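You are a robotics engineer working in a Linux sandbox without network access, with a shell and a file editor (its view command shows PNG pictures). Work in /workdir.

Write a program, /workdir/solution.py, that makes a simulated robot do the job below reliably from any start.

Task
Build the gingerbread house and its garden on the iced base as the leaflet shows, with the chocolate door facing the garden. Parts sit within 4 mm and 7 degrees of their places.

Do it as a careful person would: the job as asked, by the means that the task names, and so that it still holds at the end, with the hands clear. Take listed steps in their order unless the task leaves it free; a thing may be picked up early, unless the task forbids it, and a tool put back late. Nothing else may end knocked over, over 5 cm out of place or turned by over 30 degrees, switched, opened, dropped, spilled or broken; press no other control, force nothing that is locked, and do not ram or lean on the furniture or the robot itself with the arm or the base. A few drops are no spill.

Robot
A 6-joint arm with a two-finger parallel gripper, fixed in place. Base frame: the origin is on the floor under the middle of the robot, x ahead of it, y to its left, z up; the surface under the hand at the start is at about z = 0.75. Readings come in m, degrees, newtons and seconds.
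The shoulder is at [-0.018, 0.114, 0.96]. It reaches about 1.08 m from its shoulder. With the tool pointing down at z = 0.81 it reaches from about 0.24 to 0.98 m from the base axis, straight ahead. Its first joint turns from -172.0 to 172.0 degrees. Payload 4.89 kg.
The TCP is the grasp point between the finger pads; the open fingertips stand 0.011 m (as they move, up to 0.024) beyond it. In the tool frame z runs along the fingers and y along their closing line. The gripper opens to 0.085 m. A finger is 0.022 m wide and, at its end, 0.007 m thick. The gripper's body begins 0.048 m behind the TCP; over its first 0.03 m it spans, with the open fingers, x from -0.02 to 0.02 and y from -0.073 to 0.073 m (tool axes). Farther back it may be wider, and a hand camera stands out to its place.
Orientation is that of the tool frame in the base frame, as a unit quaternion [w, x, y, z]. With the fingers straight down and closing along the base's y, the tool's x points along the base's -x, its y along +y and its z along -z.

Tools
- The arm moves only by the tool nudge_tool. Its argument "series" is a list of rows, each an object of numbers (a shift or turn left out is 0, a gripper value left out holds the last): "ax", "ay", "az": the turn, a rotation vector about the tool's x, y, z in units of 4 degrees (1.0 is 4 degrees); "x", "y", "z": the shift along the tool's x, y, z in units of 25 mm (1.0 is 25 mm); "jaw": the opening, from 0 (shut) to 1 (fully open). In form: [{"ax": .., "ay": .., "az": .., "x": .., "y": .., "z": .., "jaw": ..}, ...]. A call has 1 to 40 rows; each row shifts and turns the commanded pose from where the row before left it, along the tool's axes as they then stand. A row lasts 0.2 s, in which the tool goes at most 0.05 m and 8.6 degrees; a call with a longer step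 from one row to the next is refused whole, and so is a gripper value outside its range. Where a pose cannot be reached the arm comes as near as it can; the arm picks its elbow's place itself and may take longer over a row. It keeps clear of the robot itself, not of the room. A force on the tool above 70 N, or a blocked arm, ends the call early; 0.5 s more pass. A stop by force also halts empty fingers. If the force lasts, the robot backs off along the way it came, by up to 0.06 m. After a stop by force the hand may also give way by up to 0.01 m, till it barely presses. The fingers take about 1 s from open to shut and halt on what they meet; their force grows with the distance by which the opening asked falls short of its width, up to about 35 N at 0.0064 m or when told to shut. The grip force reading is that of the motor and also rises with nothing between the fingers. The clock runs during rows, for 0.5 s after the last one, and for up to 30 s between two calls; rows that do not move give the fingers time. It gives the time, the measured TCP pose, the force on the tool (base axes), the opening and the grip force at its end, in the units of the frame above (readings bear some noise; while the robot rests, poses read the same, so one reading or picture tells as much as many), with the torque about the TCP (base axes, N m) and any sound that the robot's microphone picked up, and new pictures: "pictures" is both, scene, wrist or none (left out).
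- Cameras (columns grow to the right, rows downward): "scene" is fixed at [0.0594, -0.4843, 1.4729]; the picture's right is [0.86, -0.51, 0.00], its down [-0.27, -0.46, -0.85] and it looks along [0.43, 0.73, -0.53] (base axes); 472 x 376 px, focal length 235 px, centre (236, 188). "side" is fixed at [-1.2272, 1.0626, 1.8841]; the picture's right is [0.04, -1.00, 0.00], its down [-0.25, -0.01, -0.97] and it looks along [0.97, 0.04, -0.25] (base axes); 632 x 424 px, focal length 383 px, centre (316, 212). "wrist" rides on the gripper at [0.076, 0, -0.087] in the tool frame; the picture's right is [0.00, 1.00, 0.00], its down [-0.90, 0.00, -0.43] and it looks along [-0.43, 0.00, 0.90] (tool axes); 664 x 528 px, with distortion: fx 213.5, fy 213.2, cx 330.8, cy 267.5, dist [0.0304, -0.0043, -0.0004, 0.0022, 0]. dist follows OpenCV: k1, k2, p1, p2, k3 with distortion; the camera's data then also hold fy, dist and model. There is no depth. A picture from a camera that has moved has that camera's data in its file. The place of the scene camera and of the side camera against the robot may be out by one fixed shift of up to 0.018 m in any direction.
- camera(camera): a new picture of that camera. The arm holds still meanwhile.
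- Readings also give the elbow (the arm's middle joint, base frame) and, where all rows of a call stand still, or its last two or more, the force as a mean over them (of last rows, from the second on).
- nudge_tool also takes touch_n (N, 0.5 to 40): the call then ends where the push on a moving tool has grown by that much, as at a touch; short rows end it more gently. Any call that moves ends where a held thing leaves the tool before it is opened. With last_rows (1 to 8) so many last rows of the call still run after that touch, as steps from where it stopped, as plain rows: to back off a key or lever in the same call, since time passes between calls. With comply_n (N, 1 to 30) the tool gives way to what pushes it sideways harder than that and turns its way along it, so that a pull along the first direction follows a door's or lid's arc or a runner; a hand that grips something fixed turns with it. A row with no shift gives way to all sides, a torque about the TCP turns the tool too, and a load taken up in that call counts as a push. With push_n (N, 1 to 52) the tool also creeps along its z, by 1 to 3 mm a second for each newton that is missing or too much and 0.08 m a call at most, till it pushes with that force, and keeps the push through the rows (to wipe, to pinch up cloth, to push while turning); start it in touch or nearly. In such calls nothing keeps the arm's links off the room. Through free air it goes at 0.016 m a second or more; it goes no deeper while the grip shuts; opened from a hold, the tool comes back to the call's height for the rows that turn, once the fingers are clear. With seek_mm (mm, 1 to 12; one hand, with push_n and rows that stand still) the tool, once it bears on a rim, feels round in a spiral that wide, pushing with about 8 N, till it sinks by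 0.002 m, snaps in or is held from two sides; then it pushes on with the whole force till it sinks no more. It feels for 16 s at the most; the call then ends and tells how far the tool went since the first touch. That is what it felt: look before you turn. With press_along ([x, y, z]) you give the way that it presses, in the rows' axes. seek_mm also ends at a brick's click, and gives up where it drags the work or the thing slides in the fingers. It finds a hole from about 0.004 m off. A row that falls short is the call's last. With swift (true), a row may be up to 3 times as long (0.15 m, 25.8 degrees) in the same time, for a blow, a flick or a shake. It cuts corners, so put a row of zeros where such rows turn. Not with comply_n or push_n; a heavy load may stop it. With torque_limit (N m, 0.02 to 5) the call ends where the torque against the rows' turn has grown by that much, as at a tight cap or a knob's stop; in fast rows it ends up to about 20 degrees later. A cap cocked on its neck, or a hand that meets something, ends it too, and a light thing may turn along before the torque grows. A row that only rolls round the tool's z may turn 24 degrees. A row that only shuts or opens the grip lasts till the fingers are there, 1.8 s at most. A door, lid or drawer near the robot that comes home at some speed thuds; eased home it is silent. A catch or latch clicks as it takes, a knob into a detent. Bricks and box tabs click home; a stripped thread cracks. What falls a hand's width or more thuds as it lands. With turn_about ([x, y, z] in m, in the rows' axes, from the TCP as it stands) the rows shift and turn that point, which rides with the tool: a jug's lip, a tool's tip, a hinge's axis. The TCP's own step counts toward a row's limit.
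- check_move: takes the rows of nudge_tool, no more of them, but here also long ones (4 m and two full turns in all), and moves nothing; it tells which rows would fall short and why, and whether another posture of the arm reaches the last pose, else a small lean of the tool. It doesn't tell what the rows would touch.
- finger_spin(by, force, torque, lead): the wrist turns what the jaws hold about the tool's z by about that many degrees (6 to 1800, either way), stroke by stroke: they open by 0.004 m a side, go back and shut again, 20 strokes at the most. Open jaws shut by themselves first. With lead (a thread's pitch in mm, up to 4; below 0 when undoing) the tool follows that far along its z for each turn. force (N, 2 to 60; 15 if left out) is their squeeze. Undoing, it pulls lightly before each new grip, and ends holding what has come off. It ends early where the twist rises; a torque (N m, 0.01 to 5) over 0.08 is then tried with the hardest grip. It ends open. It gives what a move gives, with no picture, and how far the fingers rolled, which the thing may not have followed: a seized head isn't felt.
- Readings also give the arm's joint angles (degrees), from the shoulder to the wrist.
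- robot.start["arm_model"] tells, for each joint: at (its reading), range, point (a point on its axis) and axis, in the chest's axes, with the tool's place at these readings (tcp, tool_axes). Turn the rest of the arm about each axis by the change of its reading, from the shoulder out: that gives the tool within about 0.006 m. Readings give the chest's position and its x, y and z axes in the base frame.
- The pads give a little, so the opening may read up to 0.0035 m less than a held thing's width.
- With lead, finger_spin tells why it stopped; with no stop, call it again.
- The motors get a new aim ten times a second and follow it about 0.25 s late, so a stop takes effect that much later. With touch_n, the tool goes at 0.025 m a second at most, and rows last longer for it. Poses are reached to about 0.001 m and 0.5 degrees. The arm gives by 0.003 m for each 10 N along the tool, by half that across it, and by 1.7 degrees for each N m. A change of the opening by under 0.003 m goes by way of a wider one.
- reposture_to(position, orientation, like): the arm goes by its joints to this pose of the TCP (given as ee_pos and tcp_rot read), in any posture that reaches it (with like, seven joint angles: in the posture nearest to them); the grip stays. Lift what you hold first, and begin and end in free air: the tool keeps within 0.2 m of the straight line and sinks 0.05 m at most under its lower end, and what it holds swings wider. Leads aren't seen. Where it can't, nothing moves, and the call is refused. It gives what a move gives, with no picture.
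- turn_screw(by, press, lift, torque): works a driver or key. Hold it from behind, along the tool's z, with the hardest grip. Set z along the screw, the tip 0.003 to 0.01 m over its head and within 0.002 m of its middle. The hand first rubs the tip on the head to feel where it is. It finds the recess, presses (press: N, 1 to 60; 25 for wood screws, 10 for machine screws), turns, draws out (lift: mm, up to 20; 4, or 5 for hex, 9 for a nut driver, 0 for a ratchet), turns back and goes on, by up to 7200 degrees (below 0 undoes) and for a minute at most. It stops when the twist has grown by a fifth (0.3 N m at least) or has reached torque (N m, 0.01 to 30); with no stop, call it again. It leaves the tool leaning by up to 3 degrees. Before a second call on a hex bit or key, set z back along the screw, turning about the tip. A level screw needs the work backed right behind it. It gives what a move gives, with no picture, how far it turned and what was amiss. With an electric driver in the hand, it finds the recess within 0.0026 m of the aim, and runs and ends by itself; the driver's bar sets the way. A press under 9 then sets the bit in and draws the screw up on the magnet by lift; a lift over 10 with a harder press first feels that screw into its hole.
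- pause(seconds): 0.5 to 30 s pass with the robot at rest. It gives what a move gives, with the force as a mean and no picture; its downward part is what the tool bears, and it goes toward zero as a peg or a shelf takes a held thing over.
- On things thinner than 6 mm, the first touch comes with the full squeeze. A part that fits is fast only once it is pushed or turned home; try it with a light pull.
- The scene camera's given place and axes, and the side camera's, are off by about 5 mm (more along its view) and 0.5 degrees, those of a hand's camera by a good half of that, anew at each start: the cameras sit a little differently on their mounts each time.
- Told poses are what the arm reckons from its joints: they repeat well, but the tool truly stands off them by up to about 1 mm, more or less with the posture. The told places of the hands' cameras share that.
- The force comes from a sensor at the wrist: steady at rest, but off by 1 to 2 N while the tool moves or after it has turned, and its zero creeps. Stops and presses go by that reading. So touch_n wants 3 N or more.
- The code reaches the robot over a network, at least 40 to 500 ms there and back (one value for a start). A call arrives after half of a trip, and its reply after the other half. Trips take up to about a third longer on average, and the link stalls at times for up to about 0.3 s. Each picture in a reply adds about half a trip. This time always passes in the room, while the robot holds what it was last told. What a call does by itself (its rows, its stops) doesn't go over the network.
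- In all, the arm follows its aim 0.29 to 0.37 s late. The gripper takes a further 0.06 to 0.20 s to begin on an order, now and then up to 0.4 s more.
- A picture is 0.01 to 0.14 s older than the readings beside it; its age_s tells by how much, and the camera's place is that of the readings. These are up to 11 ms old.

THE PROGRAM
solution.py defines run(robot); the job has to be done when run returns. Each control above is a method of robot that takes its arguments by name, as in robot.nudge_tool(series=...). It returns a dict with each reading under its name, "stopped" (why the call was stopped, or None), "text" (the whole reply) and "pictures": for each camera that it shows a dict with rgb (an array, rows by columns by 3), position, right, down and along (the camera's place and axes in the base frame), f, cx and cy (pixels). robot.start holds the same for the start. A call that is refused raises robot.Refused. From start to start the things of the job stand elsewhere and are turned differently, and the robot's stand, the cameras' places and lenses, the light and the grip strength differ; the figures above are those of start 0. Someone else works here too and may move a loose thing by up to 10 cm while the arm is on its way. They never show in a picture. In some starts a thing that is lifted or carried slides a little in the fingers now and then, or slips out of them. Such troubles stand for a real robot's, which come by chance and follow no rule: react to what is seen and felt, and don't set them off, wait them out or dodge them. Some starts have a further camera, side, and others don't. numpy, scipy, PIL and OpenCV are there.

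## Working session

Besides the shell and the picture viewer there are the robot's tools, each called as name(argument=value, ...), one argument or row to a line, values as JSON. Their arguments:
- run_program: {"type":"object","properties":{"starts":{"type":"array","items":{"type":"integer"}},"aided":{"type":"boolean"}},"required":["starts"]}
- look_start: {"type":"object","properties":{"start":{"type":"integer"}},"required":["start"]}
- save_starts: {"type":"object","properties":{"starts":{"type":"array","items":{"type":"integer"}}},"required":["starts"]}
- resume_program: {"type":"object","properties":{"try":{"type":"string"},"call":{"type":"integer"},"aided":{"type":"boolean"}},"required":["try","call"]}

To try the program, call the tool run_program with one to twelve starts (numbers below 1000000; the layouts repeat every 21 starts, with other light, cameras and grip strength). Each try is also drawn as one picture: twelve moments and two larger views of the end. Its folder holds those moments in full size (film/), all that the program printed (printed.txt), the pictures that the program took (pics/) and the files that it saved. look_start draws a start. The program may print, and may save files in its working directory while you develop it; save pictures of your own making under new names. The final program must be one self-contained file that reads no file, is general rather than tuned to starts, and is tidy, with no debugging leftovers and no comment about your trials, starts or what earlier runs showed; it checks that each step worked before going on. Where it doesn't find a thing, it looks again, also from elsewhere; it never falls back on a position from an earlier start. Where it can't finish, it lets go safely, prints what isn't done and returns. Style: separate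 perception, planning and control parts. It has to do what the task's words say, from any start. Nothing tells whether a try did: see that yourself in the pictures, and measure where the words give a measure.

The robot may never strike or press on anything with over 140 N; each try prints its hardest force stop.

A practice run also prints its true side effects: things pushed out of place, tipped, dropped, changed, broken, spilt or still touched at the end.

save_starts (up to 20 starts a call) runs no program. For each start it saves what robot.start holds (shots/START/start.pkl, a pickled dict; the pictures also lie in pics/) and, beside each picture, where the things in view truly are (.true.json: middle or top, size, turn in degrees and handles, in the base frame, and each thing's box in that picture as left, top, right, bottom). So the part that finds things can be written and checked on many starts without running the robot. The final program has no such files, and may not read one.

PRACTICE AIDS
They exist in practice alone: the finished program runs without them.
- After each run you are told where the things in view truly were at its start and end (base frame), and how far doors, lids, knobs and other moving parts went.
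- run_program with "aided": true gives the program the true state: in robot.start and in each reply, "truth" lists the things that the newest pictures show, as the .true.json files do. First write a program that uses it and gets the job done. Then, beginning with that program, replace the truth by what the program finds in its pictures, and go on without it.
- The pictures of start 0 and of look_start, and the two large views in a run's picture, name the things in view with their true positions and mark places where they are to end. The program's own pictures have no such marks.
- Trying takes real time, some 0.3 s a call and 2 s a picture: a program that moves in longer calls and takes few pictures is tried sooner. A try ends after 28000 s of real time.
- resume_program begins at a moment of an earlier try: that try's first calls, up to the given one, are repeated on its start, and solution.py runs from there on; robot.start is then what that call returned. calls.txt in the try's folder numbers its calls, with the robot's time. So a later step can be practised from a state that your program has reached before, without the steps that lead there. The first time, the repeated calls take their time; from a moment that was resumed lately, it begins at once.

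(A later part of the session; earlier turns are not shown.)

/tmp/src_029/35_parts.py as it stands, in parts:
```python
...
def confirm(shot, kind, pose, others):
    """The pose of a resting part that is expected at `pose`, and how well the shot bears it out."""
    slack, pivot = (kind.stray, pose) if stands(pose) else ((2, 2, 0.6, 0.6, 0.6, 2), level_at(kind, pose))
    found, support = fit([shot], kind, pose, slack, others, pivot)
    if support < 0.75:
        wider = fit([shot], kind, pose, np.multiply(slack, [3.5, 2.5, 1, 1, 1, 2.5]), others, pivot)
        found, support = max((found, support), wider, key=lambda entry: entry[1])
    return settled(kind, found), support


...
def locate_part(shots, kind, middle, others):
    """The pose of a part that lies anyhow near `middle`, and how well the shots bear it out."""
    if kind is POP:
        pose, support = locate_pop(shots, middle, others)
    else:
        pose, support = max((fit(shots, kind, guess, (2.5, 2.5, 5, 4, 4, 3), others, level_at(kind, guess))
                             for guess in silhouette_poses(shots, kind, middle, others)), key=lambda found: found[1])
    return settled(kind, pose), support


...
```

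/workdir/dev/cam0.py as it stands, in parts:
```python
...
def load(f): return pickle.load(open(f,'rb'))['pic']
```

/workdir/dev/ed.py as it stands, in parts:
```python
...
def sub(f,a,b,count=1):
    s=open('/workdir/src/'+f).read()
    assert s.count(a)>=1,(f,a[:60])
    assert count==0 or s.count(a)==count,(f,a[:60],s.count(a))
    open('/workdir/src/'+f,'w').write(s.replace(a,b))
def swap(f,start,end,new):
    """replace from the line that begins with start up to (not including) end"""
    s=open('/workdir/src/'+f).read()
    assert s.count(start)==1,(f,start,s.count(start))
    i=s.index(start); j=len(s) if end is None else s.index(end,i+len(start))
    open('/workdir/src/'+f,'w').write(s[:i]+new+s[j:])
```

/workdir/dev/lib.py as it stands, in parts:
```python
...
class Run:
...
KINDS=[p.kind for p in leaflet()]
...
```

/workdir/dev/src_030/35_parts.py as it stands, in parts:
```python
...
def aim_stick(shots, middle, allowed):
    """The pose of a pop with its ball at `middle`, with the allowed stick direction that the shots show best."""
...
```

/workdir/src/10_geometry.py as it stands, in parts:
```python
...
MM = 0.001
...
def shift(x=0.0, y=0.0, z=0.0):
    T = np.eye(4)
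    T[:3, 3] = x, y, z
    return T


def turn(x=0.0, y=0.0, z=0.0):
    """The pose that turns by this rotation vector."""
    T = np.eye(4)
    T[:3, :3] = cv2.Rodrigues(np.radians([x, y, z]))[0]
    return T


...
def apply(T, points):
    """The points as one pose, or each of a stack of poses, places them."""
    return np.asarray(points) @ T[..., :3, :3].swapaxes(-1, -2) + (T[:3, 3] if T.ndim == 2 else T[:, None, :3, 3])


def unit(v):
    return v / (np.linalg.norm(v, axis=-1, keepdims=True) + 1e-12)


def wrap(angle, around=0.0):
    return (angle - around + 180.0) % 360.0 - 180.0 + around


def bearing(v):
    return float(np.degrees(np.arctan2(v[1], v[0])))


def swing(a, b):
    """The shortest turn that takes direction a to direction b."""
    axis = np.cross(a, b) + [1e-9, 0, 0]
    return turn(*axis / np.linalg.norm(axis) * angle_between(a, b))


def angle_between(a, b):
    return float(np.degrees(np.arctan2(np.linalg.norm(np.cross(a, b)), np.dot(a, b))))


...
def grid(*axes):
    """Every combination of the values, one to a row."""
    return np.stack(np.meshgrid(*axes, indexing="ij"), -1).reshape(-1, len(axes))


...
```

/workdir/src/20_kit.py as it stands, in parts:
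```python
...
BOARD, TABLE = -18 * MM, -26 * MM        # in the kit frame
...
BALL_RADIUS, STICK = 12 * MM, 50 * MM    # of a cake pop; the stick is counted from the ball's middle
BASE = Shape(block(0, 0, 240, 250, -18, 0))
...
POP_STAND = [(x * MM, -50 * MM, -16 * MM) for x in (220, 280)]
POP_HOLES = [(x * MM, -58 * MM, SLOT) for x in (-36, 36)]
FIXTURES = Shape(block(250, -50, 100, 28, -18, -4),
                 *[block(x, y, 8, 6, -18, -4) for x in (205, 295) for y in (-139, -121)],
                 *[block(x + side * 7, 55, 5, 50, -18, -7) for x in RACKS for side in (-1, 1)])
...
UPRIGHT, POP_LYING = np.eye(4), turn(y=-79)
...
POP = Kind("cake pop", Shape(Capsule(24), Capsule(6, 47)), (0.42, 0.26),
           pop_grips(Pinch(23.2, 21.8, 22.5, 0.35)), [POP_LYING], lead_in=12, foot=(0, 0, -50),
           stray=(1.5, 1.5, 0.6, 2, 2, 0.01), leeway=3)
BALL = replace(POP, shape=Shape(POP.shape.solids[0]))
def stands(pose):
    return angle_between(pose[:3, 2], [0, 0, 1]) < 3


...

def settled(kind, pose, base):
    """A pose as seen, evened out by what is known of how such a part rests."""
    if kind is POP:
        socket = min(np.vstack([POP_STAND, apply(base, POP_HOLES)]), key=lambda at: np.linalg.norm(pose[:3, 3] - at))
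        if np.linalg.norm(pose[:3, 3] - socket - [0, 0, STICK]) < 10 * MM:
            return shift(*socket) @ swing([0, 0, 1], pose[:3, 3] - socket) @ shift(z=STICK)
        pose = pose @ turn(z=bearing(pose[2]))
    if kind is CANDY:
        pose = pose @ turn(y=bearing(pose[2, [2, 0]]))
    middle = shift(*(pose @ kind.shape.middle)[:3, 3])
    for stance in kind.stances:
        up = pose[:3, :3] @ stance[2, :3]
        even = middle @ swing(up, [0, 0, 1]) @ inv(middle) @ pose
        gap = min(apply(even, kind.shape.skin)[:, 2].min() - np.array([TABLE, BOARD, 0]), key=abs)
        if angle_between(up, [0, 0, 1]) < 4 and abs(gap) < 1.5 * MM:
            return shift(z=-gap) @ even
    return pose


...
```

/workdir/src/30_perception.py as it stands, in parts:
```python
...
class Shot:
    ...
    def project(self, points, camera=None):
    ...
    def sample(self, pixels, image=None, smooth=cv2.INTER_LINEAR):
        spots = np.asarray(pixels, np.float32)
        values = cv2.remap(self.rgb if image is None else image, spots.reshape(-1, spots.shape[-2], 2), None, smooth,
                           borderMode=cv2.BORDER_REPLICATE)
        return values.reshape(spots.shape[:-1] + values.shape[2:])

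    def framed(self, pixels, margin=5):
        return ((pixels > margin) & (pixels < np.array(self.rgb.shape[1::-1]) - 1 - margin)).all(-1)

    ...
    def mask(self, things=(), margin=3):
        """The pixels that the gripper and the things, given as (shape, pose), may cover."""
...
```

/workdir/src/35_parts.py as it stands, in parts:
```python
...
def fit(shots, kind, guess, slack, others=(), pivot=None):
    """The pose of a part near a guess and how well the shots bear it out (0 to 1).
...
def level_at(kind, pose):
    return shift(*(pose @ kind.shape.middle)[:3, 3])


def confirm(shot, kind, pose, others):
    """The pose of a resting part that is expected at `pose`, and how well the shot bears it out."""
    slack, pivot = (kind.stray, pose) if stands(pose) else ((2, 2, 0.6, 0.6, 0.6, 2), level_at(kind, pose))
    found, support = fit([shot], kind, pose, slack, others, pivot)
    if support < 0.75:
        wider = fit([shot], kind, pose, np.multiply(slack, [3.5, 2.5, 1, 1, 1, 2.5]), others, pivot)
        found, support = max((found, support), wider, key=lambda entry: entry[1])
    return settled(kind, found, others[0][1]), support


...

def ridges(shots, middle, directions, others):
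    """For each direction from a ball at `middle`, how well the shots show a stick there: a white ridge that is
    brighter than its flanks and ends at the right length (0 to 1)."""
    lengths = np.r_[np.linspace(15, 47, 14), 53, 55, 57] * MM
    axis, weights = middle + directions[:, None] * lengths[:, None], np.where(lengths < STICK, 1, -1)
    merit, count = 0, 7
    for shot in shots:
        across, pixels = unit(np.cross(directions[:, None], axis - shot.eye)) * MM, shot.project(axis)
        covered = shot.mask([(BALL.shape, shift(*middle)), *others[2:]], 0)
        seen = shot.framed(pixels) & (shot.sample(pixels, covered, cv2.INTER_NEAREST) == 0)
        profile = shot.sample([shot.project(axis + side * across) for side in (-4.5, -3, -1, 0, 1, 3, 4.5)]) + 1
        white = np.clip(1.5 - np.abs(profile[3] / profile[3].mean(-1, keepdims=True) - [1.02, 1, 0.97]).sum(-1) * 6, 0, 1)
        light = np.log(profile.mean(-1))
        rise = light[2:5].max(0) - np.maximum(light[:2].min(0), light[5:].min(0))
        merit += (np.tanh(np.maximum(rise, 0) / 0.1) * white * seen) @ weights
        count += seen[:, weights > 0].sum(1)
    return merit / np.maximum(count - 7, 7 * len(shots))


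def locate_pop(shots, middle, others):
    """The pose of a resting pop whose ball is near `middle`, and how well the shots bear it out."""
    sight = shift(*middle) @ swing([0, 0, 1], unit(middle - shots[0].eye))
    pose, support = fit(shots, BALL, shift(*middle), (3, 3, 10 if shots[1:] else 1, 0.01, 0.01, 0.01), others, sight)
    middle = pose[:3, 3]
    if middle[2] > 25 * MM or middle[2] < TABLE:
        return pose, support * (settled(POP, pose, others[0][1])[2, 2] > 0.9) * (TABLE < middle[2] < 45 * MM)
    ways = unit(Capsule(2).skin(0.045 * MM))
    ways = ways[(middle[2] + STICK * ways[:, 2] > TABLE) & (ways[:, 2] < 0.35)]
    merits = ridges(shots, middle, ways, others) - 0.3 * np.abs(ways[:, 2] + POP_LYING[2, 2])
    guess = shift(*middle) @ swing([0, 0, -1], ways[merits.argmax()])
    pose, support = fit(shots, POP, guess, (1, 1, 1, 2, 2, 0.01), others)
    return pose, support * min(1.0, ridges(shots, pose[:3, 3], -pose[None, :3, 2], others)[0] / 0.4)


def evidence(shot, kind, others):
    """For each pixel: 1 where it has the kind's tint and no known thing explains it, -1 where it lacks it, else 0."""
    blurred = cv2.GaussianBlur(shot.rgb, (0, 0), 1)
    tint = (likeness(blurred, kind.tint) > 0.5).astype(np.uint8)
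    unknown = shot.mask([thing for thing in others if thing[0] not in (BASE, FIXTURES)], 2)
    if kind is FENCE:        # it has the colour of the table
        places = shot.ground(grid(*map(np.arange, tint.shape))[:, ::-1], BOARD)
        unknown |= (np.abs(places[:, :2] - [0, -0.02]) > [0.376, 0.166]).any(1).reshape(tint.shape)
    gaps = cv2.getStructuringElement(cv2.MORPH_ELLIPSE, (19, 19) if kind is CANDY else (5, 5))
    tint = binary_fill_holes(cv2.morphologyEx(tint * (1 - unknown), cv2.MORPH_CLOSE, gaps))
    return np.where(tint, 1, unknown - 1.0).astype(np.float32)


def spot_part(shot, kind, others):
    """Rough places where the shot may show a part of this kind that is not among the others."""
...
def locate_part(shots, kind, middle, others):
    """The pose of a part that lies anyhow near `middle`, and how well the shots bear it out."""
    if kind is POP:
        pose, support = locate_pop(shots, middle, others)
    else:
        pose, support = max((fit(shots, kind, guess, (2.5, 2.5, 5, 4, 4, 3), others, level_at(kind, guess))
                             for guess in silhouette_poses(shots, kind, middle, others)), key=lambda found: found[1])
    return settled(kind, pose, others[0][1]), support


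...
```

View /tmp/a.png

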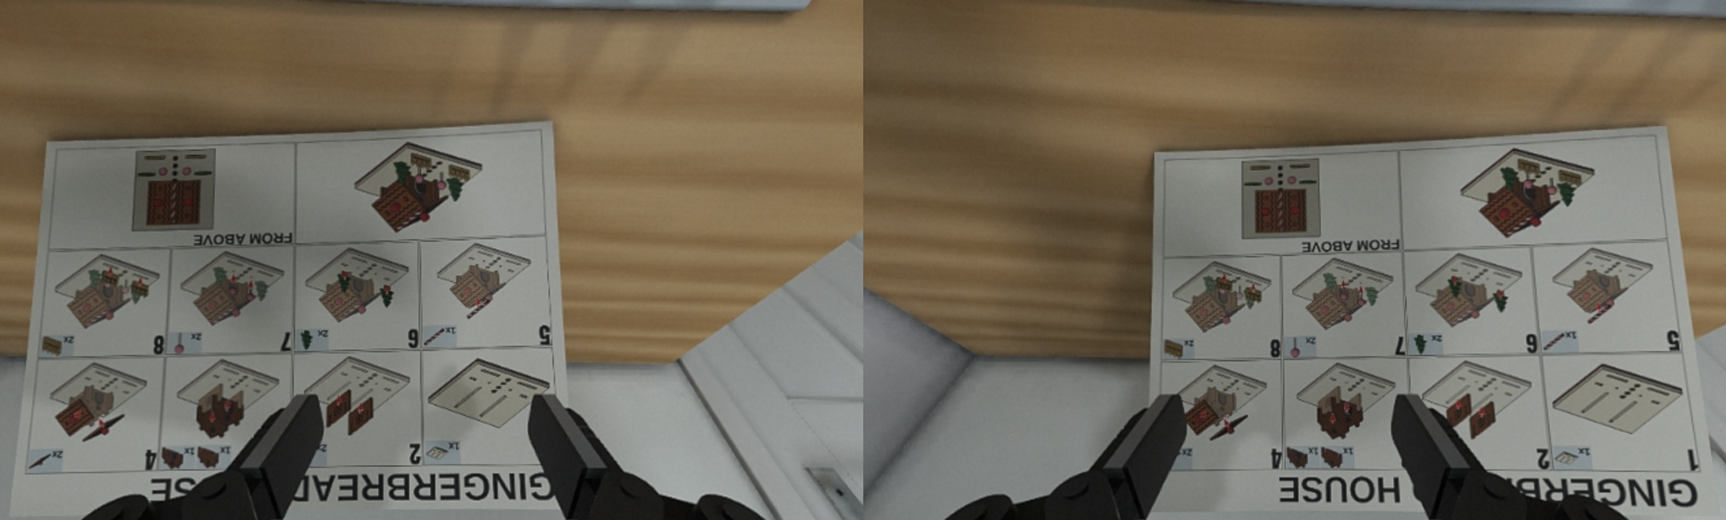

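```bash
cd /workdir/dev; cat > /tmp/t.py <<'E'
from ed import *
swap('35_parts.py','def ridges','def evidence','''def locate_pop(shots, middle, others):
    """The pose of a resting pop whose ball is near `middle`, and how well the shots bear it out."""
    near = [ball for shot in shots[1:] for ball in spot_part(shot, POP, others) if np.linalg.norm(ball - middle) < 0.06]
    sight = swing([0, 0, 1], unit(middle - shots[0].eye))
    pose, support = max((fit(shots, BALL, shift(*ball), (3, 3, 8, 0.01, 0.01, 0.01), others, shift(*ball) @ sight)
                         for ball in [middle, *near[:2]]), key=lambda found: found[1])
    if not TABLE < pose[2, 3] < STICK:
        return pose, 0.0
    pose, clearness = aim_stick(shots, pose[:3, 3], np.arange(19, 113, 3), others)
    return pose, support * clearness


''')
sub('35_parts.py','''def confirm(shot, kind, pose, others):
    """The pose of a resting part that is expected at `pose`, and how well the shot bears it out."""
    slack, pivot = (kind.stray, pose) if stands(pose) else ((2, 2, 0.6, 0.6, 0.6, 2), level_at(kind, pose))
    found, support = fit([shot], kind, pose, slack, others, pivot)
    if support < 0.75:
        wider = fit([shot], kind, pose, np.multiply(slack, [3.5, 2.5, 1, 1, 1, 2.5]), others, pivot)
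        found, support = max((found, support), wider, key=lambda entry: entry[1])
    return settled(kind, found, others[0][1]), support
''','''def aim_stick(shots, middle, tilts, others):
    """The pose of a pop with its ball at `middle`, and how clearly the shots show its stick (0 to 1).

    Unless it stands in a socket, the stick is sought at these tilts, as a white ridge of the right length."""
    standing = in_socket(middle, others[0][1])
    if standing is not None:
        return standing, 1.0
    tilts, bearings = np.radians(grid(tilts, np.arange(0, 360, 1.5))).T
    ways = np.c_[np.sin(tilts) * np.cos(bearings), np.sin(tilts) * np.sin(bearings), -np.cos(tilts)]
    lengths = np.r_[np.linspace(15, 47, 14), 53, 55, 57] * MM
    axis, on_stick = middle + ways[:, None] * lengths[:, None], lengths < STICK
    ridge, count = 0, 0
    for shot in shots:
        across, pixels = unit(np.cross(ways[:, None], axis - shot.eye)) * MM, shot.project(axis)
        covered = shot.mask([(BALL.shape, shift(*middle)), *others[2:]], 0)
        seen = shot.framed(pixels) & (shot.sample(pixels, covered, cv2.INTER_NEAREST) == 0)
        profile = np.array([shot.sample(shot.project(axis + side * across)) + 1 for side in (-4.5, -3, -1, 0, 1, 3, 4.5)])
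        tint = np.abs(profile[3] / profile[3].mean(-1, keepdims=True) - [1.02, 1, 0.97]).sum(-1)
        light = np.log(profile.mean(-1))
        rise = light[[2, 4]].mean(0) + light[2:5].max(0) - 2 * np.maximum(light[:2].min(0), light[5:].min(0))
        ridge += (np.tanh(np.maximum(rise, 0) / 0.35) * np.clip(1.5 - 6 * tint, 0, 1) * seen) @ np.where(on_stick, 1, -1)
        count += seen[:, on_stick].sum(1)
    clearness = ridge / np.maximum(count, 7 * len(shots))
    best = np.argmax(clearness - 0.3 * np.abs(ways[:, 2] + POP_LYING[2, 2]))
    return shift(*middle) @ swing([0, 0, -1], ways[best]), min(1.0, clearness[best] / 0.3)


def confirm(shot, kind, pose, others):
    """The pose of a resting part that is expected at `pose`, and how well the shot bears it out."""
    body = BALL if kind is POP else kind
    slack, pivot = (kind.stray, pose) if stands(pose) else ((2, 2, 0.6, 0.6, 0.6, 2), level_at(body, pose))
    found, support = fit([shot], body, pose, slack, others, pivot)
    if support < 0.75:
        wider = fit([shot], body, pose, np.multiply(slack, [3.5, 2.5, 1, 1, 1, 2.5]), others, pivot)
        found, support = max((found, support), wider, key=lambda entry: entry[1])
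    if kind is POP:
        found, clearness = aim_stick([shot], found[:3, 3], [angle_between(pose[:3, 2], [0, 0, 1])], others)
        support *= clearness
    return settled(kind, found, others[0][1]), support
''')
sub('20_kit.py','''def settled(kind, pose, base):
    """A pose as seen, evened out by what is known of how such a part rests."""
    if kind is POP:
        socket = min(np.vstack([POP_STAND, apply(base, POP_HOLES)]), key=lambda at: np.linalg.norm(pose[:3, 3] - at))
        if np.linalg.norm(pose[:3, 3] - socket - [0, 0, STICK]) < 10 * MM:
            return shift(*socket) @ swing([0, 0, 1], pose[:3, 3] - socket) @ shift(z=STICK)
        pose''','''def in_socket(middle, base):
    """The pose of a pop with its ball at `middle` if it stands in its stand or in a hole of the base, else None."""
    for socket in [*POP_STAND, *apply(base, POP_HOLES)]:
        if np.linalg.norm(middle - socket - [0, 0, STICK]) < 10 * MM:
            return shift(*socket) @ swing([0, 0, 1], middle - socket) @ shift(z=STICK)
    return None


def settled(kind, pose):
    """A pose as seen, evened out by what is known of how such a part rests."""
    if kind is POP and pose[2, 2] < 0.97:
        pose''')
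sub('35_parts.py','settled(kind, found, others[0][1])','settled(kind, found)')
sub('35_parts.py','settled(kind, pose, others[0][1])','settled(kind, pose)')
E
python3 - < /tmp/t.py; cat > ev_pop2.py <<'E'
from lib import *
cs=pickle.load(open('pops.pkl','rb')); SH=[k.shape for k in KINDS]+[BASE,FIXTURES]; R={}
rows={'1':[],'m':[]}
for c in cs[int(sys.argv[1])::2]:
    r=R.setdefault(c['d'],None) or Run(c['d']); R={c['d']:r}
    others=[(SH[i],p) for i,p in c['others']]
    shots=[r.shot(n) for n in c['ns'][:3]]; true=shift(*c['ball'])@turn(z=bearing(c['way']))@turn(y=-c['tilt'])
    for tag in '1m'[:1+(len(shots)>1)]:
        pose,s=confirm(shots[-1],POP,shift(.002,-.002)@true@turn(x=20),others) if 0 else confirm(shots[-1],POP,shift(.002,-.002)@true,others) if tag=='1' else locate_part(shots,POP,c['rough'][0],others)
        e=(np.linalg.norm(pose[:3,3]-c['ball'])*1000,abs(wrap(bearing(-pose[:3,2])-bearing(c['way']))),abs(angle_between(pose[:3,2],[0,0,1])-c['tilt']),s)
        rows[tag].append(e)
        if e[0]>2.5 or e[1]>5 or e[2]>8 or s<0.65: print(c['d'][-12:],c['ns'][:3],tag,(c['ball']*1000).round(),c['tilt'],np.array(e))
for k,v in rows.items(): print(k,len(v),*np.percentile(v,[10,50,90],axis=0))
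E
time (python3 ev_pop2.py 0 > /tmp/o1 & python3 ev_pop2.py 1 > /tmp/o2; wait); cat /tmp/o1 /tmp/o2 | sed 's/  */ /g'
```

```text
025_start106 [7, 8] 1 [147.00 99.00 -6.00] 79 [ 0.61 4.51 0.00 0.65]
025_start106 [7, 8] m [147.00 99.00 -6.00] 79 [ 2.94 1.51 0.00 0.82]
025_start109 [11, 12, 207] m [ -20.00 -205.00 -15.00] 89 [ 2.55 0.71 4.00 0.72]
025_start111 [6, 8, 9] m [ 182.00 -176.00 -7.00] 79 [ 4.20 2.28 0.00 0.77]
028_start111 [7, 8, 10] 1 [ 104.00 -151.00 -6.00] 79 [ 0.65 1.76 0.00 0.62]
028_start111 [7, 8, 10] m [ 104.00 -151.00 -6.00] 79 [ 2.68 0.26 0.00 0.83]
029_start108 [224, 226, 230] m [ 181.00 -158.00 -5.00] 79 [ 6.74 3.11 0.00 0.88]
030_start113 [7, 10, 11] m [ 187.00 -162.00 -6.00] 74 [ 3.19 2.64 5.00 0.85]
030_start113 [275] 1 [ 258.00 -129.00 -6.00] 79 [ 0.25 0.70 0.00 0.65]
030_start113 [321, 323, 324] 1 [ 258.00 -134.00 -6.00] 79 [ 0.59 2.41 0.00 0.62]
030_start113 [321, 323, 324] m [ 258.00 -134.00 -6.00] 79 [ 6.79 2.41 0.00 0.99]
030_start113 [377, 379] 1 [ 161.00 -165.00 -6.00] 79 [ 0.50 0.61 0.00 0.62]
030_start113 [377, 379] m [ 161.00 -165.00 -6.00] 79 [ 7.68 0.61 0.00 0.98]
030_start115 [6, 7, 8] 1 [ 199.00 -163.00 -6.00] 79 [ 0.60 1.58 0.00 0.60]
030_start115 [6, 7, 8] m [ 199.00 -163.00 -6.00] 79 [ 2.48 1.58 0.00 0.65]
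030_start115 [305, 307, 311] m [ 161.00 -165.00 -6.00] 79 [ 3.74 0.47 0.00 0.83]
030_start116 [12, 13] 1 [233.00 108.00 -6.00] 79 [ 0.81 2.92 0.00 0.62]
030_start116 [254, 256, 260] 1 [ -19.00 -166.00 -6.00] 79 [ 0.97 6.32 0.00 0.69]
030_start117 [6, 7, 8] m [ 148.00 -100.00 -6.00] 79 [ 2.61 0.76 0.00 0.80]
030_start117 [45, 47, 51] m [148.00 -98.00 -6.00] 79 [ 9.92 1.49 3.00 0.87]
1 44 [ 0.37 0.49 0.00 0.63] [ 0.60 1.47 0.00 0.75] [ 0.94 3.55 0.70 0.92]
m 33 [ 0.64 0.47 0.00 0.73] [ 2.11 1.36 0.00 0.83] [ 6.24 2.69 1.80 0.92]
025_start107 [205, 207, 210] m [-74.00 -31.00 12.00] 78 [ 45.08 41.93 59.00 0.86]
025_start109 [205, 206, 207] 1 [-36.00 -34.00 42.00] 33 [ 0.55 5.44 0.00 0.65]
025_start111 [7, 8, 10] 1 [ 104.00 -151.00 -7.00] 79 [ 0.77 2.13 0.00 0.65]
025_start111 [7, 8, 10] m [ 104.00 -151.00 -7.00] 79 [ 2.70 0.63 0.00 0.84]
027_start106 [7, 8] 1 [147.00 99.00 -6.00] 79 [ 0.48 1.46 0.00 0.60]
027_start106 [7, 8] m [147.00 99.00 -6.00] 79 [ 2.65 0.04 0.00 0.81]
028_start109 [50, 52, 56] m [ 151.00 -160.00 -6.00] 79 [ 2.64 0.90 0.00 0.82]
028_start109 [82, 84] 1 [ 12.00 -166.00 -6.00] 79 [ 0.78 0.83 0.00 0.60]
028_start109 [82, 84] m [ 12.00 -166.00 -6.00] 79 [ 2.98 0.67 0.00 0.78]
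028_start111 [6, 8, 9] m [ 182.00 -176.00 -6.00] 79 [ 4.24 2.38 0.00 0.85]
029_start108 [211, 215] m [196.00 132.00 -6.00] 70 [ 4.91 2.67 3.00 0.94]
030_start112 [12, 13, 235] 1 [183.00 109.00 -6.00] 79 [ 1.37 165.37 0.00 0.93]
030_start112 [290, 292, 293] m [195.00 -15.00 -6.00] 79 [ 7.20 1.42 0.00 0.89]
030_start113 [281, 286, 287] 1 [ 253.00 -130.00 -6.00] 80 [ 0.41 3.59 1.00 0.62]
030_start113 [383] 1 [ 161.00 -165.00 -6.00] 79 [ 0.38 2.83 0.00 0.65]
030_start114 [10, 11, 163] m [ 132.00 -176.00 -6.00] 79 [ 3.44 4.61 0.00 0.77]
031_start114 [10, 11, 46] 1 [ 132.00 -176.00 -6.00] 79 [ 0.56 3.19 0.00 0.60]
031_start114 [10, 11, 46] m [ 132.00 -176.00 -6.00] 79 [ 2.59 3.19 0.00 0.75]
031_start115 [6, 7, 8] 1 [ 199.00 -163.00 -6.00] 79 [ 0.59 1.42 0.00 0.52]
031_start115 [6, 7, 8] m [ 199.00 -163.00 -6.00] 79 [ 2.24 1.42 0.00 0.62]
031_start116 [30, 31, 48] m [233.00 106.00 -6.00] 79 [ 4.35 3.49 0.00 0.83]
1 44 [ 0.45 0.39 0.00 0.63] [ 0.59 2.08 0.00 0.75] [ 1.13 3.56 1.00 0.93]
m 38 [ 0.53 0.29 0.00 0.75] [ 1.72 1.91 0.00 0.83] [ 4.27 2.83 3.30 0.92]
real	1m36.525s
user	3m2.595s
sys	0m1.434s
```

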